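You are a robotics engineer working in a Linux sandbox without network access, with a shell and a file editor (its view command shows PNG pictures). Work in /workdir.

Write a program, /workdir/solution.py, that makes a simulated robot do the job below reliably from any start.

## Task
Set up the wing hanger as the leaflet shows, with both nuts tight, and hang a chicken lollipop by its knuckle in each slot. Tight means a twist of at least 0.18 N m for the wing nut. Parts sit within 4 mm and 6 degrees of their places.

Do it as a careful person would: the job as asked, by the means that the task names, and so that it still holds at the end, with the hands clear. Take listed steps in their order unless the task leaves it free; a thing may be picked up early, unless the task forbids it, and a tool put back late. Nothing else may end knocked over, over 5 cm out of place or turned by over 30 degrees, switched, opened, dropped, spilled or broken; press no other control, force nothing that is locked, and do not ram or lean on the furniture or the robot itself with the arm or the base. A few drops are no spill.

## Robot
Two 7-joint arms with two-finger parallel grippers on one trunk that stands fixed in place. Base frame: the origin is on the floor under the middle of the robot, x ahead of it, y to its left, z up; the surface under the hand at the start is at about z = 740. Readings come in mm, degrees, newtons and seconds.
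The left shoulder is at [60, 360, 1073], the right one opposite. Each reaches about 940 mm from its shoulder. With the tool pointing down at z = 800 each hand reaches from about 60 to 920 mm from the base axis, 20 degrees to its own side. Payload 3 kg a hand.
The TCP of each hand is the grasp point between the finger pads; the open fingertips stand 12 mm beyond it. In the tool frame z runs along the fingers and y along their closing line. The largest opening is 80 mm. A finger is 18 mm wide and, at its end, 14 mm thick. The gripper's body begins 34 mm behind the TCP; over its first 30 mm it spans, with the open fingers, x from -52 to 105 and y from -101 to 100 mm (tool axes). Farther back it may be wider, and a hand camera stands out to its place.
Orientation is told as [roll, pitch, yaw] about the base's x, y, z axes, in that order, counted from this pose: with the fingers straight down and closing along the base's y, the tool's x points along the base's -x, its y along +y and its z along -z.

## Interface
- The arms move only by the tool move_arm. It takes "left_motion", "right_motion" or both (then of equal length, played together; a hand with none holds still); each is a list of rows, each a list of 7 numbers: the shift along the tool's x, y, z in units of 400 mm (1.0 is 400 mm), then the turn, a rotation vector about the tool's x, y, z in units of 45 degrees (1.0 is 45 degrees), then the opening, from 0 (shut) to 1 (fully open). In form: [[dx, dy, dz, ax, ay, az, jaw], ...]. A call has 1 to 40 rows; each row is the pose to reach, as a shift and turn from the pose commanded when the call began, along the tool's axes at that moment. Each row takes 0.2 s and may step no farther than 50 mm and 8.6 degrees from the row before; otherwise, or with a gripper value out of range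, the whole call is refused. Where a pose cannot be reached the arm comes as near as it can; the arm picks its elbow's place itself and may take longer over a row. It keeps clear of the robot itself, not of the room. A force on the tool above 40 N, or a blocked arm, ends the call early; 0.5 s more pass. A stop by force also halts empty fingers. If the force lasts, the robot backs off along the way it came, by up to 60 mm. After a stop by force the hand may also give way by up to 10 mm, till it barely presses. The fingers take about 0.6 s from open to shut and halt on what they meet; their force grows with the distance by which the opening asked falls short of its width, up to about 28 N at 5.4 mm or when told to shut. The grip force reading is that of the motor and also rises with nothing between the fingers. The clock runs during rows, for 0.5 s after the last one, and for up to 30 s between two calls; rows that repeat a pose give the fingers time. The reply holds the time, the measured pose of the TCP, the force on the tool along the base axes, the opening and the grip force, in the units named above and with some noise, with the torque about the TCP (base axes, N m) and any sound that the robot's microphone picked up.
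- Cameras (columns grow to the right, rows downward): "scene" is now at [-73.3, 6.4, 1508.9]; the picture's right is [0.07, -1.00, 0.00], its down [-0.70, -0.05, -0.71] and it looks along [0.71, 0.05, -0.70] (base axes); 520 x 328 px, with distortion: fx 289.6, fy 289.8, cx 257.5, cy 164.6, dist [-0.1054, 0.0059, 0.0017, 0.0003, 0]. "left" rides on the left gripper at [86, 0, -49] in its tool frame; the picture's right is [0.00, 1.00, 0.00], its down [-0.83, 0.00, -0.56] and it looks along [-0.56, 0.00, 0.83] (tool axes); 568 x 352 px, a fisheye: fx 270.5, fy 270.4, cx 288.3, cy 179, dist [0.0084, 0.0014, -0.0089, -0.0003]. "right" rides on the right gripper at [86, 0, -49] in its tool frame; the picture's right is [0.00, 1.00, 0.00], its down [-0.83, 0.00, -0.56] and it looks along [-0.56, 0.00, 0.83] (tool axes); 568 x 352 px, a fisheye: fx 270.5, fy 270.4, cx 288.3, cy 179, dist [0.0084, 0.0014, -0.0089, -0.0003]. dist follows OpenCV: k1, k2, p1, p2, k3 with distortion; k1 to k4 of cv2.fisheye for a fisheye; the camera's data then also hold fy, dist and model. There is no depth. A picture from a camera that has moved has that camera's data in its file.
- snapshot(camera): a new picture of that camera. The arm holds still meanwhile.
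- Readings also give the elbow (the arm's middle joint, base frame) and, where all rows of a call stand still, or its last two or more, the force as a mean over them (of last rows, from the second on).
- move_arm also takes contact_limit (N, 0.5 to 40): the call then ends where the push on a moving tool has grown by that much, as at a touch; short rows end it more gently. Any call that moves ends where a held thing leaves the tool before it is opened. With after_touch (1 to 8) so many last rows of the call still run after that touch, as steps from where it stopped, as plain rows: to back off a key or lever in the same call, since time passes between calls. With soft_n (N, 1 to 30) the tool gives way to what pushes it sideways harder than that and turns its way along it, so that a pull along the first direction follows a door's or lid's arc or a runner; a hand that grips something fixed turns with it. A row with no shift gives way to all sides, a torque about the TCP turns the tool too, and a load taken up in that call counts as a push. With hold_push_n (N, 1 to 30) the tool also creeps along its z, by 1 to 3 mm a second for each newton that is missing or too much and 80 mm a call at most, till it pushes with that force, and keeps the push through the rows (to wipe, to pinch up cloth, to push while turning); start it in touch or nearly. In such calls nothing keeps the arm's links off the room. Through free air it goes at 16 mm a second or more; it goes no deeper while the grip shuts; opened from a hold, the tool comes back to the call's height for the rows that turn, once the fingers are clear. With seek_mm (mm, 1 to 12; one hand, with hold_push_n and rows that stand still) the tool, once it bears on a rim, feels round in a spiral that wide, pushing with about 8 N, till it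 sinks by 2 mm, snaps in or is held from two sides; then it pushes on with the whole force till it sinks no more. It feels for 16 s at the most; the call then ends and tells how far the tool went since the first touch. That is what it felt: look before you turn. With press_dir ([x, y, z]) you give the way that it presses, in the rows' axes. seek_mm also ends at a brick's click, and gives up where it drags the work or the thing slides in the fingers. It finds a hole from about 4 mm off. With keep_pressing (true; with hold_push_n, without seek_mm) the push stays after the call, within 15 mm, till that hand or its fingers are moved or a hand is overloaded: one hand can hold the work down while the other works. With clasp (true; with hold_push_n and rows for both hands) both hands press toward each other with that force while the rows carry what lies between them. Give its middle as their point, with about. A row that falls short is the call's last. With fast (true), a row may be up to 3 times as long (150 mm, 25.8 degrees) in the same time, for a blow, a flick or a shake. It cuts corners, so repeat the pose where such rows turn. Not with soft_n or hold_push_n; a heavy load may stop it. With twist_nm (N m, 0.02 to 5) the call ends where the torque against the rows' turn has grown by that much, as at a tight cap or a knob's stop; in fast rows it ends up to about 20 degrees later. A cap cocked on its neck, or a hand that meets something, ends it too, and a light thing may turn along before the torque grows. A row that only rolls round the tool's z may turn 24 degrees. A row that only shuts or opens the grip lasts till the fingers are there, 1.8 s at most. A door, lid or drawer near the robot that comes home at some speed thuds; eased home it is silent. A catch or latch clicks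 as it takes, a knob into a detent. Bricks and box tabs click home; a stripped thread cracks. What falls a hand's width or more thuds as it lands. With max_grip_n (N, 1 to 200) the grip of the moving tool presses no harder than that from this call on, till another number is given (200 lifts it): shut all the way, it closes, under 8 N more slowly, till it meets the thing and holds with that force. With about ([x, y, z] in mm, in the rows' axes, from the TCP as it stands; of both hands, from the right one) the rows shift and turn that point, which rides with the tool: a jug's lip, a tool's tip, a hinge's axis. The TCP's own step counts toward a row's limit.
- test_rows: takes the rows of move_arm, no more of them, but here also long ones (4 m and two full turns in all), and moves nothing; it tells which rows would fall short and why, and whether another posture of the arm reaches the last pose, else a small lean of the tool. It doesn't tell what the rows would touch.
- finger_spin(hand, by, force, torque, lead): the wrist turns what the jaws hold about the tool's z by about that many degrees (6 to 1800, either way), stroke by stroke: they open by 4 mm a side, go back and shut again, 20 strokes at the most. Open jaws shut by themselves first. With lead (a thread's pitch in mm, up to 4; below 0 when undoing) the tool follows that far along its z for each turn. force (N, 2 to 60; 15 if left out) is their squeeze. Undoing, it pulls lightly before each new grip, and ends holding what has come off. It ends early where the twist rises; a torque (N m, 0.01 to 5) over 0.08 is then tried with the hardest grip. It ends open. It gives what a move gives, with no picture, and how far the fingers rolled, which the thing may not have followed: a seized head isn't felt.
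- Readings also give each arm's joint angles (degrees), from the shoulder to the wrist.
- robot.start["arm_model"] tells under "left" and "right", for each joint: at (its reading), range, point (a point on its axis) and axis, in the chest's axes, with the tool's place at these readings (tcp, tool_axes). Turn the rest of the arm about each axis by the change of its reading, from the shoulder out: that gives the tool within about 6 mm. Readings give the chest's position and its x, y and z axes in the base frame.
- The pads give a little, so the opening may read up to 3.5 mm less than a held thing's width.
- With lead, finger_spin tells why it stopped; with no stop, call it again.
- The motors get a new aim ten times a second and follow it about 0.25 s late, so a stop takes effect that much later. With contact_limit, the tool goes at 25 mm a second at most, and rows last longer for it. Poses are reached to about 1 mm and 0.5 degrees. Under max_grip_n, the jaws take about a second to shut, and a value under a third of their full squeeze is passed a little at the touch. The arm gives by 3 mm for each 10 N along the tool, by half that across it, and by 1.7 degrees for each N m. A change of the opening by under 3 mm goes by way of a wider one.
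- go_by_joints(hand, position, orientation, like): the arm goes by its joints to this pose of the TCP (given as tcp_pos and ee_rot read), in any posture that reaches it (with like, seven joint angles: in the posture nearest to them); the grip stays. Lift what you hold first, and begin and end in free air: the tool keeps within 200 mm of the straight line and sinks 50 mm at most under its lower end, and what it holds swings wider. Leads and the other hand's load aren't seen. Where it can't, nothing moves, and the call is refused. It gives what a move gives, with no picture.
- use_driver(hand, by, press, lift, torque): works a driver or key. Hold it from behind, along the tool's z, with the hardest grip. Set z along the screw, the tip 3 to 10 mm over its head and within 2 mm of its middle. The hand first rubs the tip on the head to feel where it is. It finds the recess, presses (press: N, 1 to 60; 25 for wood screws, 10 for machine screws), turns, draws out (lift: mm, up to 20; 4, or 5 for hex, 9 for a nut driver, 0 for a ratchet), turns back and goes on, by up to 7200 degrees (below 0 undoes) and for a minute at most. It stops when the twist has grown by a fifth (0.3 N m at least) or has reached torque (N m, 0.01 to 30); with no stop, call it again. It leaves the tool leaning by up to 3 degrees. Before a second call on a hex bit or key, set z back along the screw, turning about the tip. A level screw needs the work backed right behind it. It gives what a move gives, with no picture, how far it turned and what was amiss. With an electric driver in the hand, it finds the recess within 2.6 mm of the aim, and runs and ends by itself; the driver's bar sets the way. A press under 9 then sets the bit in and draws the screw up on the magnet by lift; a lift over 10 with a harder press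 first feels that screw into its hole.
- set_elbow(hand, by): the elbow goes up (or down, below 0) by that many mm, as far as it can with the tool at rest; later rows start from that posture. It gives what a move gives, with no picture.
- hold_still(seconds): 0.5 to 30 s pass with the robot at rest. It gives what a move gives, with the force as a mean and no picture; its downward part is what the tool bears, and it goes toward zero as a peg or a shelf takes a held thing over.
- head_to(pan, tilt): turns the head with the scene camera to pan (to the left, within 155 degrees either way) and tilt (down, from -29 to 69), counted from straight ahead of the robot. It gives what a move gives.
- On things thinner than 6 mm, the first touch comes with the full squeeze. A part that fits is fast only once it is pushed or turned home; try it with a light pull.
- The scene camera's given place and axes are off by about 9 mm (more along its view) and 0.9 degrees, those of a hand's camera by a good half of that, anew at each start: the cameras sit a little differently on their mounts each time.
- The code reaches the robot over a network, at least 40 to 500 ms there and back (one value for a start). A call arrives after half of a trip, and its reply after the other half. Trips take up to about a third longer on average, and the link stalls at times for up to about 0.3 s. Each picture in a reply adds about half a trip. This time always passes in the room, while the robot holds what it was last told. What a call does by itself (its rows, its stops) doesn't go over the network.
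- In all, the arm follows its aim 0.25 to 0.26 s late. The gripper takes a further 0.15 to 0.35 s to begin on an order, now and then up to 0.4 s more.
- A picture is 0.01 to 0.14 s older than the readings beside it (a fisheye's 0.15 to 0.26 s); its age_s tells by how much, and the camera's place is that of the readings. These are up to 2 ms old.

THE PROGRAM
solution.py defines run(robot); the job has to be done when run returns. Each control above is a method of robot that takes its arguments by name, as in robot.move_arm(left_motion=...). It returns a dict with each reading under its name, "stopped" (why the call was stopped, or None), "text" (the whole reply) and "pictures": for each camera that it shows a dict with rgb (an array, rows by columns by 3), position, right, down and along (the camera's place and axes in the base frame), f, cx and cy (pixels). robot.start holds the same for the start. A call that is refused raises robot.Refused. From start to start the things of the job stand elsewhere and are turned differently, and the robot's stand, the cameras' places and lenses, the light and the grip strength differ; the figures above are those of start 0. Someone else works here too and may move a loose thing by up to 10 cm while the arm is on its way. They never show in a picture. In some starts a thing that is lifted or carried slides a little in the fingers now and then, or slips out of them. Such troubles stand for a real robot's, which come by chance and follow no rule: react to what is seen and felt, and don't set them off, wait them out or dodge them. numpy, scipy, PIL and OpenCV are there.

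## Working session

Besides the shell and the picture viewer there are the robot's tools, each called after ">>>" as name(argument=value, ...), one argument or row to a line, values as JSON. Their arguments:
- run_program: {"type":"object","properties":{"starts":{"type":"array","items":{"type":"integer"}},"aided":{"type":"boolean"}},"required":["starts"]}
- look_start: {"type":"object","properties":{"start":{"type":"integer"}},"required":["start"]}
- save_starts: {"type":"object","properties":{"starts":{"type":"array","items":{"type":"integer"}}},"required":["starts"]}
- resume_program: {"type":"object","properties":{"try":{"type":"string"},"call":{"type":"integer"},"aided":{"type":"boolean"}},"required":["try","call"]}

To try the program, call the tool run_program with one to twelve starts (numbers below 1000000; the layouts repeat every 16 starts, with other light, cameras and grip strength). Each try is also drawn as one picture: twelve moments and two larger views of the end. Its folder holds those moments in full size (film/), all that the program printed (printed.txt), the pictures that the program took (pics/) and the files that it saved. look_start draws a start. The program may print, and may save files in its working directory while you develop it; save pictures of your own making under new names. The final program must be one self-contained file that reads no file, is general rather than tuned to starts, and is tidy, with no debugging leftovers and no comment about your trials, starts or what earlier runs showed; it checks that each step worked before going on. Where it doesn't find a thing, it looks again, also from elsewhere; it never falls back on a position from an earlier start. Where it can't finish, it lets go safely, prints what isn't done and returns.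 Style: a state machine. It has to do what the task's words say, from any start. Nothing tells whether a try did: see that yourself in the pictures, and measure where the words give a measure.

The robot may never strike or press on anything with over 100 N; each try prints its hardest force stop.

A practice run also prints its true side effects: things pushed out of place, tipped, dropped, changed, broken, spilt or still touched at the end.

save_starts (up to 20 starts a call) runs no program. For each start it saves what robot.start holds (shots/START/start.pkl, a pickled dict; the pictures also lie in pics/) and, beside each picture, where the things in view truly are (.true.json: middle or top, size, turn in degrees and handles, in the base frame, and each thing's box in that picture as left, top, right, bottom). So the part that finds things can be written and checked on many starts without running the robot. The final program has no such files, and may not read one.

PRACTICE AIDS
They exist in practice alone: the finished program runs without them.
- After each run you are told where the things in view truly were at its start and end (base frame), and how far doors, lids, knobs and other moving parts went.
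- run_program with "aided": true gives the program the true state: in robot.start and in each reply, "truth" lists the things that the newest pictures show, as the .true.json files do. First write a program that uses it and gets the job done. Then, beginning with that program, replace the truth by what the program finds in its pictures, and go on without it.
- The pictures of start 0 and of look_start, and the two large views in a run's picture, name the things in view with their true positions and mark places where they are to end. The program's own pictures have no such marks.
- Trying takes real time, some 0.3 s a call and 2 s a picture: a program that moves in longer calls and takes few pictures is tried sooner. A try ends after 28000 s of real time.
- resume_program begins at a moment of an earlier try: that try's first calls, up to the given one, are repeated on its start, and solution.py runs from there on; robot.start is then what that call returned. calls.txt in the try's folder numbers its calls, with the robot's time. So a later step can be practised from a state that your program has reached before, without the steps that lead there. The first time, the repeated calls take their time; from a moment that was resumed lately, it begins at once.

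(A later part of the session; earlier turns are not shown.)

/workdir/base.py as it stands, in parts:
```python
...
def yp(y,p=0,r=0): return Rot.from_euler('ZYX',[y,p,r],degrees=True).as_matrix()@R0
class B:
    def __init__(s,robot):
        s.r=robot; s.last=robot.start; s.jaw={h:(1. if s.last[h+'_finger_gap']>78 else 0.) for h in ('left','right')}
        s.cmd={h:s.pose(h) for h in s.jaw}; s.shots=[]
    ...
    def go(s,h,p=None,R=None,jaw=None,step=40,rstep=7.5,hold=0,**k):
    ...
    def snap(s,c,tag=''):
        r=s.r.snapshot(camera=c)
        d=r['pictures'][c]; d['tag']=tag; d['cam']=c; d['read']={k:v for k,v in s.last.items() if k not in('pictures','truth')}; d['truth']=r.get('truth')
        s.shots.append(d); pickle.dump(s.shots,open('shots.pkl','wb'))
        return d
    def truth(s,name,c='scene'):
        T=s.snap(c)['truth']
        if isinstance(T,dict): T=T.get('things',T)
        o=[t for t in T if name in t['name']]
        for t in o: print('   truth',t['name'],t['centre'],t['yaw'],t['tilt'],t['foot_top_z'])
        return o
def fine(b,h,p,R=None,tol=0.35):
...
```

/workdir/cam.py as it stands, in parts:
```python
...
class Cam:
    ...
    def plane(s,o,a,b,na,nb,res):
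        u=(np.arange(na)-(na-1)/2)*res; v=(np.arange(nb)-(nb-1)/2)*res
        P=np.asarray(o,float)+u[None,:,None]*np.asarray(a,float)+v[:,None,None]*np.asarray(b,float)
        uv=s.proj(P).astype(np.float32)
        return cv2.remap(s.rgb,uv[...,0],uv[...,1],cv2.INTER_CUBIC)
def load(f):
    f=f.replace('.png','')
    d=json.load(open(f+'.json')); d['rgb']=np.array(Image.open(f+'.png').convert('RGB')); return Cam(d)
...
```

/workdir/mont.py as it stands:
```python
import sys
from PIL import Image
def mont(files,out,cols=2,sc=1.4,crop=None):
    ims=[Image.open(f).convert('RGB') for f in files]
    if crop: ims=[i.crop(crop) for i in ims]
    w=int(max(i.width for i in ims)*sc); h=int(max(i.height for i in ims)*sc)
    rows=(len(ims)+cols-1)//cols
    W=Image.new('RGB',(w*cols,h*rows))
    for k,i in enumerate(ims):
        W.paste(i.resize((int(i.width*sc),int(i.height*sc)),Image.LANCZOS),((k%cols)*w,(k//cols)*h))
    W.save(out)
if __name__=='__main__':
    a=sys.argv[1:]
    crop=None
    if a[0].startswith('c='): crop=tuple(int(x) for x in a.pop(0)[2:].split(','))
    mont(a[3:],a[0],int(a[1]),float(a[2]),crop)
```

```bash
cd /workdir; grep -v "lollipop\|615.0, 459" runs/008*/printed.txt | cut -c1-250
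```

```text
right_finger_force: 0.1
right_joint angles: [40.3, -35.9, -43.1, 147.4, -26.5, 63.0, 15.7]
right_elbow: [-5.4, -491.7, 1366.1]
chest position: [-0.1, 0.1, 1073.0]
chest axes: [[1.0, 0.0, 0.0], [0.0, 1.0, 0.0], [0.0, 0.0, 1.0]]
head pan, tilt: [4.1, 44.4]
fingers rolled: 0.0
strokes: 0
stopped: the jaws are shut, and hold nothing
play l [731.2 186.8 894.8] [0.1, -0.3, 129.4] F [0.0, 0.2, 0.4] T [-0.01, 0.01, 0.02] gap 40.1 0.0 t 159.6
fine l [730.5 184.6 886.3] [0.1, -0.3, 129.4] F [0.9, -0.9, 0.2] T [0.02, -0.01, 0.03] gap 0.0 22.1 t 164.4
   truth wing nut [732.0, 212.0, 874.0] -103.0 0 [864.0, 884.0]
play l [730.5 184.6 886.3] [0.1, -0.3, 129.4] F [-0.2, -0.2, 1.1] T [0.02, -0.02, -0.01] gap 0.0 22.0 t 165.4
play l [730.4 184.1 887. ] [-0.2, -0.1, -51.1] F [-0.8, -0.2, 0.0] T [-0.04, 0.01, -0.02] gap 0.0 21.8 t 167.6
[37.4, 40.9, -27.6, 91.7, 22.5, 53.1, -49.2] 12.404136657714844
play l [730.1 184.6 886.5] [0.2, -0.1, 129.6] F [-0.1, 0.4, 0.0] T [0.01, 0.0, -0.03] gap 39.7 0.1 t 170.4
go l [729.7 185.2 886.4] [0.1, -0.1, 129.0] F [-0.5, -0.1, 0.6] T [0.01, 0.0, 0.04] gap 0.0 21.9 t 172.9
play l [729.7 185.2 886.4] [0.1, -0.1, 129.0] F [0.7, 0.8, 0.1] T [0.01, 0.02, 0.01] gap 0.0 22.2 t 173.8
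play l [730.6 184.  885.9] [-0.4, 0.1, -51.3] F [-0.2, 0.4, 0.0] T [0.0, -0.03, 0.01] gap 0.0 22.2 t 176.0
[36.8, 40.9, -26.9, 91.3, 22.0, 53.4, -49.1] 20.95009756088257
play l [729.2 187.5 886.3] [0.2, -0.1, 129.8] F [-1.3, 3.3, -1.0] T [0.08, 0.01, -0.14] gap 40.0 0.0 t 178.8
   truth wing nut [711.0, 143.0, 874.0] 100.0 3 [863.0, 885.0]
go l [730.5 182.4 885.6] [0.0, -0.1, 129.6] F [0.5, -0.6, 0.0] T [-0.03, 0.04, 0.0] gap 19.2 0.1 t 180.2
play l [730.3 182.2 885.4] [0.0, -0.1, 129.1] F [0.1, -0.1, -0.1] T [0.0, 0.02, -0.01] gap 0.0 2.9 t 181.0
play l [731.  182.1 885.2] [-0.3, 0.1, -51.1] F [-0.1, -0.6, 0.1] T [0.0, -0.02, 0.04] gap 0.0 3.0 t 183.2
[36.6, 41.0, -26.5, 91.2, 21.7, 53.1, -48.6] 30.553991079330444
play l [730.2 182.1 885.5] [0.1, 0.1, 129.9] F [0.3, -0.8, -0.2] T [0.01, 0.0, 0.01] gap 39.9 0.1 t 186.2
go l [730.2 185.3 884.9] [0.1, 0.1, 129.2] F [0.6, 0.4, 0.1] T [-0.01, 0.01, 0.02] gap 20.0 0.0 t 187.5
play l [730.2 185.4 884.9] [0.1, 0.1, 129.2] F [0.3, -0.4, -0.9] T [0.03, 0.03, 0.0] gap 0.0 0.0 t 188.3
play l [730.  184.7 885.3] [-0.2, 0.3, -51.4] F [-0.1, 0.4, -0.4] T [0.03, 0.0, 0.0] gap 0.0 0.2 t 190.5
[37.7, 41.2, -28.0, 91.5, 22.6, 53.4, -49.6] 37.701382637023926
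play l [731.  185.2 885.4] [0.2, -0.2, 129.4] F [0.3, -0.1, -0.3] T [0.0, 0.01, 0.03] gap 40.4 0.0 t 193.4
   truth wing nut [722.0, 145.0, 874.0] 28.0 0 [864.0, 884.0]
go l [729.7 185.6 884.1] [0.2, -0.2, 129.4] F [-0.4, 0.8, -0.3] T [0.03, 0.02, -0.05] gap 21.4 0.0 t 194.8
play l [729.7 185.6 884.1] [0.2, -0.2, 129.4] F [1.5, -0.3, 0.0] T [0.01, 0.01, 0.04] gap 1.7 0.0 t 195.6
play l [729.8 184.9 884.5] [-0.3, 0.1, -51.2] F [0.3, 0.3, 0.1] T [-0.01, 0.02, 0.01] gap 0.0 22.2 t 197.8
[37.3, 41.1, -27.5, 91.6, 22.5, 53.2, -49.4] 45.936490297317505
play l [729.1 186.  883.8] [0.1, 0.0, 129.8] F [-0.3, 0.2, -1.5] T [-0.02, -0.03, -0.01] gap 40.0 0.0 t 200.6
go l [730.3 184.2 884. ] [0.1, 0.0, 129.1] F [0.4, 0.0, 0.2] T [-0.01, 0.01, -0.01] gap 21.5 0.0 t 201.8
play l [730.3 184.3 884. ] [0.1, 0.0, 129.1] F [-0.5, 0.4, -0.6] T [0.01, 0.02, -0.02] gap 4.3 0.1 t 202.7
play l [730.9 182.7 884.9] [-0.2, 0.3, -51.3] F [-0.4, -0.3, -0.9] T [0.02, -0.01, 0.0] gap 0.0 14.3 t 204.8
[38.2, 41.6, -28.6, 91.1, 23.2, 53.7, -49.6] 52.3044867515564
play l [730.9 184.5 884.4] [0.2, -0.1, 129.8] F [-1.2, 0.5, 0.6] T [-0.03, 0.02, 0.01] gap 40.0 0.1 t 207.6
   truth wing nut [722.0, 144.0, 874.0] 23.0 0 [864.0, 884.0]
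go l [729.6 184.3 882.8] [0.2, -0.1, 129.3] F [1.1, -0.5, 0.5] T [0.01, -0.01, -0.02] gap 24.2 0.0 t 209.1
play l [729.6 184.3 882.8] [0.2, -0.1, 129.3] F [-0.7, -0.1, -0.4] T [0.01, -0.02, 0.0] gap 8.1 0.1 t 209.8
play l [729.6 184.8 883.8] [0.1, 0.2, -51.3] F [-0.3, -0.3, -1.1] T [-0.01, -0.02, 0.03] gap 0.1 0.0 t 212.0
[37.6, 41.1, -27.8, 91.9, 22.4, 52.8, -49.4] 60.624593019485474
play l [729.5 185.5 882.8] [0.1, -0.1, 129.7] F [0.0, 0.0, -0.9] T [-0.03, 0.0, 0.0] gap 40.2 0.1 t 214.8
go l [729.9 184.7 883.5] [0.1, -0.1, 129.4] F [0.2, -0.5, -0.3] T [-0.01, 0.03, 0.02] gap 0.7 0.1 t 217.6
play l [729.9 184.7 883.5] [0.1, -0.1, 129.4] F [-0.2, -0.1, 0.1] T [0.04, 0.03, -0.02] gap 0.7 0.2 t 218.4
play l [730.1 184.4 883.5] [-0.1, 0.3, -51.3] F [-0.7, 0.0, 0.1] T [-0.02, -0.01, -0.01] gap 0.7 0.0 t 220.6
[37.7, 41.4, -27.9, 91.5, 22.6, 53.2, -49.4] 67.99029469490051
play l [730.1 184.3 882.9] [0.1, -0.2, 129.7] F [-0.3, -0.1, -0.8] T [0.01, 0.01, 0.02] gap 39.9 0.0 t 223.6
   truth wing nut [722.0, 144.0, 874.0] 22.0 0 [864.0, 884.0]
go l [730.  184.4 882.4] [0.1, -0.1, 129.4] F [-0.5, 0.5, -0.1] T [-0.01, 0.01, 0.0] gap 0.4 0.0 t 226.5
play l [730.  184.4 882.4] [0.1, -0.1, 129.4] F [0.2, -0.7, 0.5] T [0.0, 0.0, 0.0] gap 0.4 0.1 t 227.3
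play l [729.6 184.6 882.6] [-0.2, 0.1, -51.1] F [0.4, -0.6, 0.5] T [0.0, 0.01, -0.03] gap 0.4 0.1 t 229.5
[37.3, 41.2, -27.4, 91.7, 22.5, 52.9, -49.2] 78.18843126296997
play l [730.2 185.7 882.9] [0.1, 0.1, 129.9] F [0.3, 0.4, 0.3] T [-0.04, -0.02, -0.01] gap 39.9 0.1 t 232.4
go l [729.7 184.3 882.6] [0.1, 0.2, 129.1] F [-1.0, 0.0, -1.2] T [0.02, 0.01, -0.03] gap 20.3 0.0 t 233.7
play l [729.6 184.3 882.6] [0.2, 0.1, 129.1] F [0.1, 0.0, 0.3] T [0.04, -0.02, -0.01] gap 2.6 0.1 t 234.5
play l [729.7 183.8 882.4] [0.2, 0.0, -51.2] F [-0.1, 0.3, -0.6] T [0.03, -0.01, 0.0] gap 0.2 0.1 t 236.7
[37.8, 41.3, -27.9, 92.0, 22.7, 52.4, -49.4] 86.20223760604858
play l [729.2 183.3 882. ] [0.0, 0.0, 129.9] F [-0.1, 0.6, 0.1] T [0.02, -0.03, -0.04] gap 40.2 0.1 t 239.5
   truth wing nut [734.0, 143.0, 874.0] 19.0 0 [864.0, 884.0]
go l [730.4 184.7 881.6] [0.0, 0.0, 129.4] F [0.4, -0.5, -0.8] T [-0.01, -0.01, 0.0] gap 20.3 0.1 t 240.9
play l [730.4 184.8 881.6] [0.0, 0.0, 129.4] F [0.3, -0.2, 0.1] T [0.0, -0.04, 0.0] gap 1.0 0.2 t 241.7
play l [730.5 185.5 881.8] [0.0, 0.4, -51.2] F [0.7, 0.0, 0.1] T [0.01, 0.02, 0.04] gap 0.0 22.0 t 243.9
[38.0, 41.7, -28.4, 91.4, 23.0, 53.1, -49.6] 94.97201919555664
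play l [730.5 186.1 882.1] [0.0, 0.1, 129.9] F [-0.6, -0.6, 0.4] T [0.0, 0.0, -0.06] gap 39.8 0.1 t 246.7
go l [730.5 185.1 880.8] [0.0, 0.1, 129.2] F [0.1, 0.1, 0.0] T [0.01, 0.0, -0.06] gap 24.1 0.1 t 248.0
play l [730.5 185.1 880.8] [0.0, 0.1, 129.2] F [-0.6, -1.1, -0.2] T [0.04, 0.04, 0.0] gap 8.1 0.2 t 248.8
play l [729.1 184.9 880.7] [-0.1, 0.3, -51.3] F [0.3, 0.4, 0.1] T [0.0, -0.02, 0.01] gap 0.1 0.0 t 251.0
[38.1, 41.6, -28.4, 91.8, 23.1, 52.9, -49.7] 102.56169152259827
play l [730.6 184.6 880.7] [0.0, 0.1, 129.8] F [0.3, 0.1, -0.4] T [-0.01, 0.02, -0.06] gap 40.1 0.1 t 253.8
   truth wing nut [734.0, 143.0, 874.0] 19.0 0 [864.0, 884.0]
go l [729.4 185.  880.1] [0.0, 0.1, 129.4] F [-0.1, -0.4, -0.1] T [0.0, 0.0, 0.01] gap 0.1 0.0 t 256.7
   truth hanger post [741.0, -106.0, 812.0] -88.0 0 [754.0, 871.0]
   truth hanger post [734.0, 143.0, 812.0] -88.0 0 [754.0, 871.0]
   truth slotted rail [738.0, 19.0, 865.0] -88.0 0 [854.0, 876.0]
   truth wing nut [734.0, 143.0, 874.0] 19.0 0 [864.0, 884.0]
   truth yellow prep board [670.0, 60.0, 755.0] -90.0 0 [740.0, 770.0]
   truth drip pan [738.0, 19.0, 766.0] -88.0 0 [750.0, 782.0]
   truth leaflet [994.0, 10.0, 873.0] -77.0 0 [740.0, 1005.0]
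play l [729.4 185.  880.1] [0.0, 0.1, 129.4] F [0.4, -0.5, 0.3] T [0.01, -0.01, -0.02] gap 0.1 0.1 t 257.6
play l [729.4 184.9 880.1] [0.0, 0.2, 127.3] F [0.5, 0.1, -0.2] T [0.01, 0.03, 0.0] gap 0.1 0.1 t 259.2
play l [729.3 184.8 880.1] [0.0, 0.1, 125.2] F [-0.9, 0.0, -0.5] T [0.03, -0.02, -0.01] gap 0.1 0.0 t 260.8
play l [729.8 184.5 880.9] [0.0, 0.1, 123.4] F [0.1, 0.1, 0.1] T [-0.01, 0.01, -0.01] gap 0.1 0.0 t 262.4
play l [729.7 184.4 880.8] [0.0, 0.1, 121.4] F [0.1, 0.7, 0.7] T [0.0, 0.0, -0.03] gap 0.1 0.0 t 264.0
play l [729.7 184.2 880.7] [0.0, 0.1, 119.5] F [0.1, 0.6, 1.0] T [-0.03, -0.01, -0.03] gap 0.1 0.0 t 265.6
play l [729.4 184.7 880.5] [0.1, 0.1, 117.3] F [-0.4, -0.2, 0.7] T [-0.01, 0.02, 0.0] gap 0.1 0.0 t 267.2
play l [729.4 184.5 880.4] [0.1, 0.1, 115.4] F [-0.3, -0.6, -0.4] T [-0.01, 0.0, 0.0] gap 0.1 0.1 t 268.8
play l [729.4 184.5 879.6] [0.1, 0.1, 113.5] F [-0.6, 0.3, 0.7] T [0.03, 0.0, -0.02] gap 0.1 0.1 t 270.3
   truth wing nut [734.0, 143.0, 874.0] 19.0 0 [864.0, 884.0]
125.3594241142273
```

```bash
cd /workdir; sed -i "s/s.jaw={h:(1. if s.last\[h+'_finger_gap'\]>78 else 0.) for h in ('left','right')}/s.jaw={h:(min(1,s.last[h+'_finger_gap']\/80) if s.last[h+'_finger_force']<2 else 0.) for h in ('left','right')}/" base.py; head -3 runs/007_start0/calls.txt; sed -n 80,86p runs/007_start0/calls.txt; sed -n 110,120p runs/008_start0/calls.txt; python3 - <<'E'
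import json
from cam import *
ims=[]
for s in range(16):
    seen=set()
    for c in ['right','left','scene']:
        for t in json.load(open(f'shots/{s}/pics/000_{c}.true.json'))['things']:
            k=tuple(t['centre'])
            if t['tilt']>20 and k not in seen and 'box' in t:
                seen.add(k); print(s,t['name'],k,t['yaw'],t['tilt'],t['foot_top_z'],c)
                C=load(f'shots/{s}/pics/000_{c}')
                ims.append(C.plane(k,[0,-1,0],[-1,0,0],300,300,.5))
while len(ims)%5: ims.append(ims[0]*0)
Image.fromarray(np.vstack([np.hstack(ims[i:i+5]) for i in range(0,len(ims),5)])).save('v/a.png')
E
```

```text
1 1.6 s move_arm
2 3.5 s move_arm
3 4.9 s move_arm
80 88.6 s snapshot
81 89.8 s move_arm
82 91.2 s move_arm
83 93.1 s move_arm
84 94.6 s move_arm
85 94.7 s snapshot
86 96.4 s move_arm
110 123.8 s move_arm
111 124.8 s move_arm
112 124.9 s snapshot
113 127.2 s move_arm
114 127.2 s snapshot
115 154.1 s finger_spin
116 154.2 s snapshot
117 156.3 s finger_spin
118 159.6 s move_arm
119 161.5 s move_arm
120 162.5 s move_arm
0 wing nut (615.0, 459.0, 747.0) 179.0 96 [734.0, 759.0] right
2 chicken lollipop (605.0, -512.0, 754.0) -36.0 99 [723.0, 785.0] right
2 chicken lollipop (902.0, -427.0, 754.0) -38.0 99 [727.0, 781.0] right
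4 chicken lollipop (599.0, -555.0, 754.0) -5.0 99 [726.0, 781.0] right
5 chicken lollipop (421.0, -402.0, 754.0) 9.0 98 [723.0, 785.0] right
9 wing nut (470.0, 414.0, 747.0) 180.0 96 [734.0, 759.0] left
10 chicken lollipop (588.0, -398.0, 754.0) 137.0 99 [727.0, 781.0] right
12 chicken lollipop (544.0, -427.0, 754.0) -158.0 99 [726.0, 782.0] right
13 chicken lollipop (573.0, -520.0, 754.0) -20.0 99 [726.0, 781.0] right
14 chicken lollipop (866.0, -235.0, 754.0) 93.0 99 [726.0, 781.0] right
14 wing nut (443.0, 223.0, 747.0) 89.0 96 [734.0, 759.0] right
15 chicken lollipop (871.0, -184.0, 754.0) -79.0 98 [723.0, 785.0] right
15 wing nut (544.0, 506.0, 747.0) 174.0 96 [734.0, 759.0] right
```

View /workdir/v/a.png

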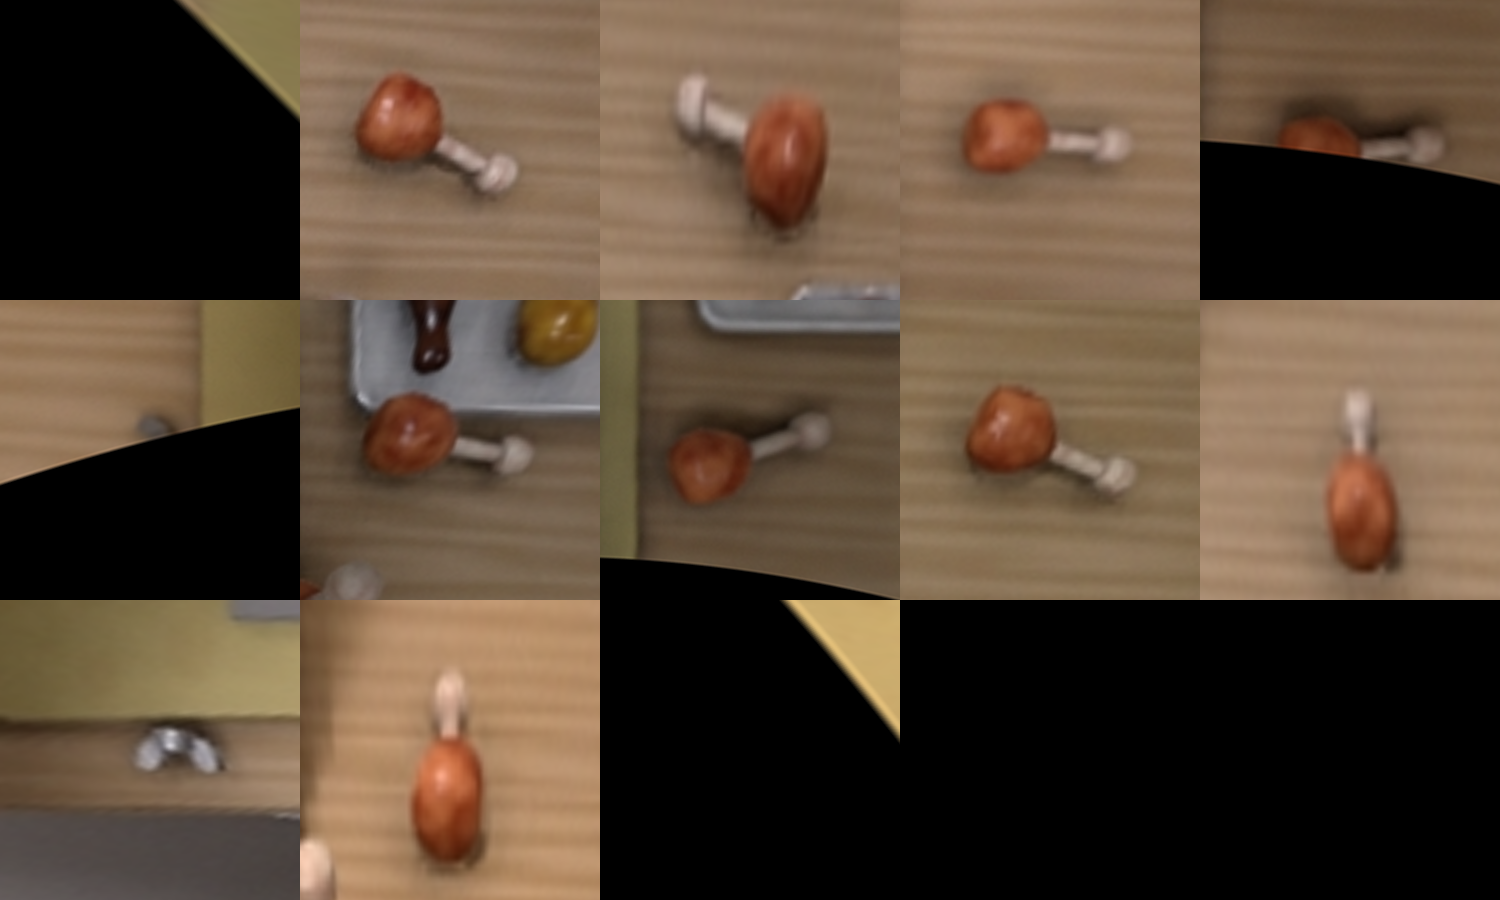

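```bash
cd /workdir; cat > solution.py <<'E'
import sys; sys.path.insert(0,'/workdir')
from base import *
def run(robot):
    b=B(robot); x=robot.start['left_tcp_pos'][0]; t0=time.time(); print('wall',time.strftime('%X'))
    if abs(x-516.8)<1:
        h='left'
        b.go(h,[615,463.5,900],yp(-90),jaw=.6)
        b.go(h,[615,463.5,800],yp(-90,-10),hold=2); b.snap(h)
        R=yp(-90,-10)
        fine(b,h,[615,465,754.5],R); b.snap(h)
        b.go(h,jaw=0,max_grip_n=10); b.snap(h)
        b.go(h,[615,465,850],hold=2); b.truth('nut',h)
        b.go(h,[560,380,850],yp(-90,55),hold=2); b.truth('nut',h)
        b.go(h,[560,380,800])
        b.go(h,[560,380,755],step=5,contact_limit=3); b.truth('nut',h)
        b.go(h,jaw=.7);b.truth('nut',h)
        b.go(h,[560,380,900]);b.truth('nut',h)
    elif abs(x-659.5)<1:
        h='right'
        for g in (2,):
            b.go(h,[599,-589,900],yp(90),jaw=.5)
            fine(b,h,[599,-589,790]); b.snap(h)
            fine(b,h,[598,-589,754]); b.snap(h)
            b.go(h,jaw=0,max_grip_n=g); b.snap(h)
            for z in (775,800,830,850):
                b.go(h,[598,-589,z],step=10,hold=2); b.quiet=1; T=b.snap(h)['truth']; b.quiet=0
                print([(t['centre'],t['tilt']) for t in T if 'lolli' in t['name'] and t['centre'][1]<-500])
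            b.go(h,jaw=0,max_grip_n=1,hold=6);T=b.snap(h)['truth']
            print([(t['centre'],t['tilt']) for t in T if 'lolli' in t['name'] and t['centre'][1]<-500])
    else:
        h='left'
        b.go(h,[520,480,900],yp(0),jaw=.3)
        for pi in (0,-15,-25,-35):
            b.go(h,[520,520,830],yp(0,pi))
            b.go(h,[520,520,735],step=5,contact_limit=3)
            b.go(h,[520,520,830])
        b.go(h,[520,520,880],yp(0,0))
        b.go(h,[520,520,880],yp(-170,0))
        for pi in (45,55,65,75,85):
            b.go(h,[620,520,830],yp(-170,pi))
            b.go(h,[620,520,735],step=5,contact_limit=3)
            b.go(h,[620,520,830])
    print('wall',time.strftime('%X'))
E
```

```text
(no output)
```

>>> run_program(
  starts=[0,4,13],
  aided=true,
)

```text
start 0: the program ran to its end; ended at 20 s after 19 calls; force stops 0; side effects: none; picture: runs/009_start0/film.png
truly, at the start (base frame, mm): hanger post middle [685.0, 275.0, 808.0], turned -90.0 degrees; hanger post middle [755.0, 275.0, 808.0], turned -90.0 degrees; slotted rail middle [580.0, 100.0, 761.0], turned -90.0 degrees; chicken lollipop middle [603.0, -252.0, 796.0], turned 78.0 degrees; chicken lollipop middle [629.0, -311.0, 792.0], turned 30.0 degrees; chicken lollipop middle [704.0, -250.0, 796.0], turned -90.0 degrees; chicken lollipop middle [735.0, -349.0, 782.0], turned -114.0 degrees; chicken lollipop middle [584.0, -121.0, 792.0], turned -141.0 degrees; chicken lollipop middle [637.0, -180.0, 796.0], turned -90.0 degrees; chicken lollipop middle [704.0, -180.0, 796.0], turned -90.0 degrees; chicken lollipop middle [775.0, -227.0, 796.0], turned -87.0 degrees; wing nut middle [542.0, 283.0, 760.0], turned -149.0 degrees; wing nut middle [615.0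, 459.0, 747.0], turned 179.0 degrees; steel dish middle [670.0, -215.0, 756.0], turned -90.0 degrees; yellow prep board middle [670.0, 60.0, 755.0], turned -90.0 degrees; drip pan middle [730.0, 60.0, 766.0], turned -90.0 degrees
truly, at the end (base frame, mm): hanger post middle [685.0, 275.0, 808.0], turned -90.0 degrees; hanger post middle [755.0, 275.0, 808.0], turned -90.0 degrees; slotted rail middle [580.0, 100.0, 761.0], turned -90.0 degrees; chicken lollipop middle [603.0, -252.0, 796.0], turned 78.0 degrees; chicken lollipop middle [629.0, -311.0, 792.0], turned 30.0 degrees; chicken lollipop middle [703.0, -250.0, 796.0], turned -90.0 degrees; chicken lollipop middle [735.0, -349.0, 782.0], turned -114.0 degrees; chicken lollipop middle [584.0, -121.0, 792.0], turned -141.0 degrees; chicken lollipop middle [636.0, -180.0, 796.0], turned -90.0 degrees; chicken lollipop middle [703.0, -180.0, 796.0], turned -90.0 degrees; chicken lollipop middle [775.0, -227.0, 796.0], turned -87.0 degrees; wing nut middle [542.0, 283.0, 760.0], turned -150.0 degrees; wing nut middle [614.0, 463.0, 746.0], turned 172.0 degrees; steel dish middle [670.0, -215.0, 756.0], turned -90.0 degrees; yellow prep board middle [670.0, 60.0, 755.0], turned -90.0 degrees; drip pan middle [730.0, 60.0, 766.0], turned -90.0 degrees
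wall 16:27:55
go l [615.5 463.1 900.7] [0.2, -0.1, -90.1] F [0.1, -0.5, -0.3] T [0.0, 0.01, -0.02] gap 47.9 0.1 t 3.0
go l [615.6 461.3 802.3] [0.1, -10.2, -90.0] F [0.1, 0.6, 0.4] T [-0.04, 0.0, 0.03] gap 47.9 0.0 t 4.6
fine l [614.9 465.2 754.8] [0.1, -10.2, -90.0] F [0.2, 0.7, -0.6] T [-0.04, 0.0, 0.04] gap 47.9 0.1 t 7.1
go l [614.9 465.2 755. ] [0.1, -10.2, -90.0] F [0.0, -0.4, 2.3] T [0.02, -0.04, 0.0] gap 30.5 8.6 t 9.4
go l [614.2 465.5 778.3] [0.3, -10.3, -89.9] F [-1.4, 0.1, 0.6] T [0.05, -0.07, 0.05] gap 21.6 0.1 t 10.5
    >> ['stopped in row 3 (left hand): the held thing left the tool; the commanded pose is now the measured one']
   truth wing nut [542.0, 283.0, 760.0] -149.0 0 [750.0, 770.0]
   truth wing nut [614.0, 463.0, 746.0] 172.0 117 [735.0, 758.0]
go l [561.5 380.6 847.8] [-0.1, 55.2, -90.2] F [-0.3, 0.3, 0.1] T [-0.01, 0.02, -0.01] gap 0.0 21.9 t 13.5
   truth wing nut [542.0, 283.0, 760.0] -149.0 0 [750.0, 770.0]
   truth wing nut [614.0, 463.0, 746.0] 172.0 117 [735.0, 758.0]
go l [560.5 379.1 797.5] [-0.2, 55.3, -90.1] F [0.1, -0.2, 0.0] T [-0.01, 0.0, -0.03] gap 0.0 21.1 t 14.6
go l [560.3 380.2 771.5] [-0.2, 55.1, -90.2] F [0.0, 0.1, 0.4] T [0.01, 0.0, 0.01] gap 0.0 21.7 t 16.6
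    >> ["stopped in row 7 (left hand): the force on the tool changed by as much as was asked; the commanded pose now lies on the row's line, as far along as the tool got"]
   truth wing nut [542.0, 283.0, 760.0] -150.0 0 [750.0, 770.0]
   truth wing nut [614.0, 463.0, 746.0] 172.0 117 [735.0, 758.0]
go l [560.4 380.1 771.6] [-0.2, 55.2, -90.2] F [-0.4, -0.3, 0.5] T [-0.01, 0.0, 0.0] gap 56.1 0.0 t 18.3
   truth wing nut [542.0, 283.0, 760.0] -150.0 0 [750.0, 770.0]
   truth wing nut [614.0, 463.0, 746.0] 172.0 117 [735.0, 758.0]
go l [559.  378.8 900.7] [-0.2, 55.0, -90.3] F [-0.8, 0.6, -0.4] T [0.03, 0.01, 0.0] gap 56.1 0.0 t 19.9
   truth wing nut [542.0, 283.0, 760.0] -150.0 0 [750.0, 770.0]
   truth wing nut [614.0, 463.0, 746.0] 172.0 117 [735.0, 758.0]
wall 16:28:26

start 4: the program ran to its end; ended at 27 s after 23 calls; force stops 0; side effects: rk chicken1 is still touched; picture: runs/009_start4/film.png
truly, at the start (base frame, mm): hanger post middle [685.0, 125.0, 808.0], turned -90.0 degrees; hanger post middle [755.0, 125.0, 808.0], turned -90.0 degrees; slotted rail middle [580.0, -50.0, 761.0], turned -90.0 degrees; chicken lollipop middle [575.0, -389.0, 796.0], turned 99.0 degrees; chicken lollipop middle [599.0, -555.0, 754.0], turned -5.0 degrees; chicken lollipop middle [716.0, -401.0, 796.0], turned 0.0 degrees; chicken lollipop middle [771.0, -400.0, 796.0], turned -90.0 degrees; chicken lollipop middle [490.0, -309.0, 782.0], turned 28.0 degrees; chicken lollipop middle [637.0, -330.0, 796.0], turned -90.0 degrees; chicken lollipop middle [704.0, -330.0, 796.0], turned -90.0 degrees; chicken lollipop middle [771.0, -330.0, 796.0], turned -90.0 degrees; wing nut middle [538.0, 131.0, 760.0], turned -65.0 degrees; wing nut middle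 [583.0, 172.0, 760.0], turned 145.0 degrees; steel dish middle [670.0, -365.0, 756.0], turned -90.0 degrees; yellow prep board middle [670.0, -90.0, 755.0], turned -90.0 degrees; drip pan middle [730.0, -90.0, 766.0], turned -90.0 degrees
truly, at the end (base frame, mm): hanger post middle [685.0, 125.0, 808.0], turned -90.0 degrees; hanger post middle [755.0, 125.0, 808.0], turned -90.0 degrees; slotted rail middle [580.0, -50.0, 761.0], turned -90.0 degrees; chicken lollipop middle [575.0, -389.0, 796.0], turned 99.0 degrees; chicken lollipop middle [599.0, -555.0, 846.0], turned -2.0 degrees; chicken lollipop middle [716.0, -401.0, 796.0], turned 0.0 degrees; chicken lollipop middle [771.0, -400.0, 796.0], turned -90.0 degrees; chicken lollipop middle [490.0, -309.0, 782.0], turned 28.0 degrees; chicken lollipop middle [637.0, -330.0, 796.0], turned -90.0 degrees; chicken lollipop middle [704.0, -330.0, 796.0], turned -90.0 degrees; chicken lollipop middle [771.0, -330.0, 796.0], turned -90.0 degrees; wing nut middle [538.0, 131.0, 760.0], turned -65.0 degrees; wing nut middle [583.0, 172.0, 760.0], turned 145.0 degrees; yellow drumette middle [821.0, -599.0, 759.0], turned -2.0 degrees; oblong dish middle [820.0, -600.0, 746.0], turned -180.0 degrees; brown drumette middle [820.0, -538.0, 758.0], turned -176.0 degrees
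wall 16:27:55
go r [ 599.4 -589.7  899.6] [0.1, -0.1, 90.2] F [0.0, 0.2, 0.2] T [-0.02, 0.0, -0.03] gap 39.9 0.0 t 3.0
fine r [ 598.3 -588.4  789.6] [0.1, 0.0, 90.0] F [0.5, -0.7, -0.1] T [0.0, 0.01, -0.02] gap 39.9 0.0 t 7.5
fine r [ 597.8 -589.3  753.6] [0.1, 0.0, 90.0] F [0.8, -0.1, 0.4] T [0.0, 0.01, 0.0] gap 39.9 0.1 t 11.8
go r [ 597.7 -589.3  753.6] [0.1, 0.0, 90.0] F [0.7, 1.3, 0.0] T [0.0, 0.01, 0.01] gap 16.4 5.1 t 17.9
go r [ 597.8 -589.3  774.4] [0.1, 0.0, 90.0] F [0.2, 0.5, -0.5] T [-0.01, 0.04, -0.02] gap 16.3 4.5 t 19.7
[([599.0, -555.0, 772.0], 95)]
go r [ 597.8 -589.2  799. ] [0.1, 0.0, 90.0] F [-0.4, -0.8, 0.0] T [-0.01, 0.01, 0.01] gap 16.3 4.9 t 21.4
[([599.0, -554.0, 797.0], 94)]
go r [ 598.6 -589.3  829. ] [0.1, 0.0, 90.0] F [0.6, -1.1, -0.3] T [0.0, 0.0, 0.0] gap 16.3 4.2 t 23.1
[([600.0, -555.0, 827.0], 94)]
go r [ 598.3 -589.4  849.2] [0.1, 0.0, 90.0] F [-0.7, 0.6, -0.2] T [0.02, 0.0, -0.01] gap 16.3 4.3 t 24.6
[([599.0, -555.0, 847.0], 94)]
go r [ 598.3 -589.4  849. ] [0.1, 0.1, 90.0] F [-0.2, -0.2, -0.4] T [-0.03, -0.02, -0.01] gap 16.3 4.4 t 26.8
[([599.0, -555.0, 846.0], 94)]
wall 16:28:33

start 13: the program ran to its end; ended at 43 s after 30 calls; force stops 9, the hardest at 125 N; side effects: none; picture: runs/009_start13/film.png
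truly, at the start (base frame, mm): hanger post middle [685.0, 175.0, 808.0], turned -90.0 degrees; hanger post middle [755.0, 175.0, 808.0], turned -90.0 degrees; slotted rail middle [580.0, 0.0, 761.0], turned -90.0 degrees; chicken lollipop middle [573.0, -370.0, 796.0], turned 146.0 degrees; chicken lollipop middle [573.0, -520.0, 754.0], turned -20.0 degrees; chicken lollipop middle [677.0, -410.0, 792.0], turned -55.0 degrees; chicken lollipop middle [778.0, -418.0, 792.0], turned -87.0 degrees; chicken lollipop middle [569.0, -280.0, 796.0], turned -90.0 degrees; chicken lollipop middle [636.0, -305.0, 796.0], turned -178.0 degrees; chicken lollipop middle [695.0, -344.0, 796.0], turned 105.0 degrees; chicken lollipop middle [788.0, -298.0, 796.0], turned -111.0 degrees; wing nut middle [559.0, 170.0, 760.0], turned -152.0 degrees; wing nut middle [619.0, 301.0, 760.0], turned 35.0 degrees; yellow prep board middle [670.0, -40.0, 755.0], turned -90.0 degrees; drip pan middle [730.0, -40.0, 766.0], turned -90.0 degrees; steel dish middle [670.0, -315.0, 756.0], turned -90.0 degrees
truly, at the end (base frame, mm): hanger post middle [685.0, 175.0, 808.0], turned -90.0 degrees; hanger post middle [755.0, 175.0, 808.0], turned -90.0 degrees; slotted rail middle [580.0, 0.0, 761.0], turned -90.0 degrees; chicken lollipop middle [573.0, -370.0, 796.0], turned 146.0 degrees; chicken lollipop middle [573.0, -520.0, 754.0], turned -20.0 degrees; chicken lollipop middle [677.0, -410.0, 792.0], turned -55.0 degrees; chicken lollipop middle [778.0, -418.0, 792.0], turned -87.0 degrees; chicken lollipop middle [569.0, -280.0, 796.0], turned -90.0 degrees; chicken lollipop middle [636.0, -305.0, 796.0], turned -178.0 degrees; chicken lollipop middle [695.0, -344.0, 796.0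], turned 105.0 degrees; chicken lollipop middle [788.0, -298.0, 796.0], turned -111.0 degrees; wing nut middle [559.0, 170.0, 760.0], turned -152.0 degrees; wing nut middle [619.0, 301.0, 760.0], turned 35.0 degrees; steel dish middle [670.0, -315.0, 756.0], turned -90.0 degrees
ant on something, up to 26 N', 'stops so far: 15, the hardest at 125 N', 'stopped in row 3 (left hand): the arm was blocked (forearm on something outside); the commanded pose is now the measured one']
go l [621.  510.6 827.4] [21.5, 26.6, -109.6] F [-0.5, 0.1, 0.1] T [-0.01, 0.03, -0.01] gap 23.4 0.1 t 36.8
    >> ['the left forearm leant on something, up to 34 N', 'stops so far: 16, the hardest at 125 N', 'stopped in row 1 (left hand): the arm was blocked (forearm on something outside); the commanded pose is now the measured one']
go l [620.4 509.9 826.8] [21.5, 26.8, -109.8] F [0.4, 0.0, -0.2] T [0.0, -0.01, 0.0] gap 23.4 0.2 t 37.7
    >> ['the left forearm leant on something, up to 23 N', 'stops so far: 17, the hardest at 125 N', 'stopped in row 2 (left hand): the arm was blocked (forearm on something outside); the commanded pose is now the measured one']
go l [621.4 507.2 822.2] [21.7, 26.7, -109.9] F [0.1, -0.3, -0.3] T [0.01, -0.01, 0.02] gap 23.4 0.1 t 38.9
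    >> ['the left forearm leant on something, up to 25 N', 'stops so far: 18, the hardest at 125 N', 'stopped in row 3 (left hand): the arm was blocked (forearm on something outside); the commanded pose is now the measured one']
go l [621.5 505.1 824.7] [21.7, 26.3, -110.5] F [0.8, -1.8, 0.0] T [0.06, 0.05, 0.06] gap 23.4 0.0 t 39.9
    >> ['the left forearm leant on something, up to 36 N', 'stops so far: 19, the hardest at 125 N', 'stopped in row 1 (left hand): the arm was blocked (forearm on something outside); the commanded pose is now the measured one']
go l [619.2 502.5 822.8] [21.6, 26.7, -111.2] F [1.2, 0.4, 0.1] T [0.02, -0.01, -0.01] gap 23.4 0.1 t 40.8
    >> ['the left forearm leant on something, up to 27 N', 'stops so far: 20, the hardest at 125 N', 'stopped in row 2 (left hand): the arm was blocked (forearm on something outside); the commanded pose is now the measured one']
go l [620.  501.7 817.4] [21.5, 26.6, -111.1] F [-0.4, -0.2, 0.9] T [0.01, 0.0, 0.01] gap 23.4 0.2 t 42.0
    >> ['the left forearm leant on something, up to 21 N', 'stops so far: 21, the hardest at 125 N', 'stopped in row 3 (left hand): the arm was blocked; the commanded pose is now the measured one']
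go l [620.5 501.6 820. ] [21.5, 26.6, -111.3] F [0.7, 0.7, 0.2] T [0.01, 0.0, 0.04] gap 23.4 0.0 t 43.0
    >> ['the left forearm leant on something, up to 22 N', 'stops so far: 22, the hardest at 125 N', 'stopped in row 1 (left hand): the arm was blocked; the commanded pose is now the measured one']
wall 16:28:34
```

```bash
cd /workdir; head -32 runs/009_start13/printed.txt | sed 's/ T \[.*gap/ gap/' | cut -c1-150; python3 mont.py v/a.png 3 1.6 c=170,120,460,330 $(ls runs/009_start0/pics/*left.png | sed -n '2,5p') $(ls runs/009_start4/pics/*right.png | sed -n '3p;7p')
```

```text
wall 16:27:55
go l [519.3 482.7 898.6] [-0.1, 0.0, -0.2] F [-1.3, -0.9, 1.1] gap 23.5 0.1 t 2.6
go l [519.2 499.3 866.4] [0.1, 0.0, -0.1] F [0.2, -0.9, 0.1] gap 23.5 0.1 t 3.8
    >> ['stops so far: 1, the hardest at 40 N', 'stopped in row 3 (left hand): the force on the tool passed its limit at 40 N (the readings are from a
go l [519.7 499.8 857.4] [0.4, 0.0, -0.1] F [0.8, -2.6, -0.1] gap 23.5 0.1 t 5.2
    >> ['stops so far: 1, the hardest at 40 N', "stopped in row 4 (left hand): the force on the tool changed by as much as was asked; the commanded po
go l [524.6 500.8 840.7] [1.6, 0.0, -1.3] F [-0.3, -5.7, 2.0] gap 23.5 0.1 t 6.5
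    >> ['stops so far: 2, the hardest at 67 N', 'stopped in row 1 (left hand): the force on the tool passed its limit at 67 N (the readings are from a
go l [526.1 501.3 837.6] [2.3, -7.2, -2.2] F [0.3, -4.2, 1.6] gap 23.5 0.1 t 7.7
    >> ['stops so far: 3, the hardest at 67 N', 'stopped in row 3 (left hand): the force on the tool passed its limit at 40 N (the readings are from a
go l [525.9 501.1 836.8] [2.4, -7.2, -2.1] F [-2.6, -4.0, 0.8] gap 23.5 0.1 t 8.8
    >> ['stops so far: 3, the hardest at 67 N', "stopped in row 2 (left hand): the force on the tool changed by as much as was asked; the commanded po
go l [523.9 503.9 832.5] [5.5, -6.8, -3.1] F [0.1, -5.8, 1.0] gap 23.5 0.0 t 9.9
    >> ['stops so far: 4, the hardest at 67 N', 'stopped in row 1 (left hand): the force on the tool passed its limit at 45 N (the readings are from a
go l [525.4 502.5 835.1] [5.2, -15.8, -4.4] F [-0.4, -4.8, 1.8] gap 23.5 0.1 t 11.1
    >> ['stops so far: 5, the hardest at 67 N', 'stopped in row 3 (left hand): the force on the tool passed its limit at 40 N (the readings are from a
go l [525.8 502.2 835.3] [4.5, -16.0, -3.8] F [-0.3, -2.0, -0.1] gap 23.5 0.1 t 12.0
    >> ['stops so far: 5, the hardest at 67 N', "stopped in row 1 (left hand): the force on the tool changed by as much as was asked; the commanded po
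go l [522.9 504.2 830.9] [7.5, -15.5, -6.2] F [0.0, -5.4, 2.2] gap 23.5 0.1 t 13.2
    >> ['stops so far: 6, the hardest at 67 N', 'stopped in row 1 (left hand): the force on the tool passed its limit at 60 N (the readings are from a
go l [488.8 552.5 789.5] [43.1, -2.3, -19.4] F [-0.4, -38.3, 9.5] gap 23.5 0.1 t 16.2
    >> ['stops so far: 7, the hardest at 125 N', 'stopped in row 3 (left hand): the force on the tool passed its limit at 125 N (the readings are from
go l [511.5 515.9 765.6] [33.5, -6.1, -18.9] F [0.0, 0.5, 0.0] gap 23.6 0.2 t 18.8
    >> ['stops so far: 7, the hardest at 125 N', "stopped in row 10 (left hand): the force on the tool changed by as much as was asked; the commanded 
go l [521.  521.3 829. ] [33.4, -6.2, -18.8] F [0.9, 0.0, -0.3] gap 23.4 0.1 t 19.9
    >> ['stops so far: 7, the hardest at 125 N']
go l [521.7 519.2 848.2] [20.7, -5.2, -11.4] F [-0.3, -0.1, -0.1] gap 23.4 0.1 t 21.2
    >> ['stops so far: 8, the hardest at 125 N', 'stopped in row 4 (left hand): the force on the tool passed its limit at 40 N (the readings are from 
go l [518.4 511.  857.3] [18.6, 6.5, -67.8] F [-0.6, 0.5, 0.3] gap 23.4 0.1 t 23.9
    >> ['stops so far: 9, the hardest at 125 N', 'stopped in row 10 (left hand): the force on the tool passed its limit at 42 N (the readings are from
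go l [561.2 512.3 845.5] [21.3, 25.0, -105.4] F [0.6, 0.8, 0.2] gap 23.4 0.0 t 28.4
    >> ['the left forearm leant on something, up to 33 N', 'stops so far: 10, the hardest at 125 N', 'stopped in row 8 (left hand): the arm was blockeTraceback (most recent call last):
  File "/workdir/mont.py", line 16, in <module>
    mont(a[3:],a[0],int(a[1]),float(a[2]),crop)
    ~~~~^^^^^^^^^^^^^^^^^^^^^^^^^^^^^^^^^^^^^^^
  File "/workdir/mont.py", line 4, in mont
    ims=[Image.open(f).convert('RGB') for f in files]
         ~~~~~~~~~~^^^
    fp = builtins.open(filename, "rb")
FileNotFoundError: [Errno 2] No such file or directory: 'c=170,120,460,330'
```

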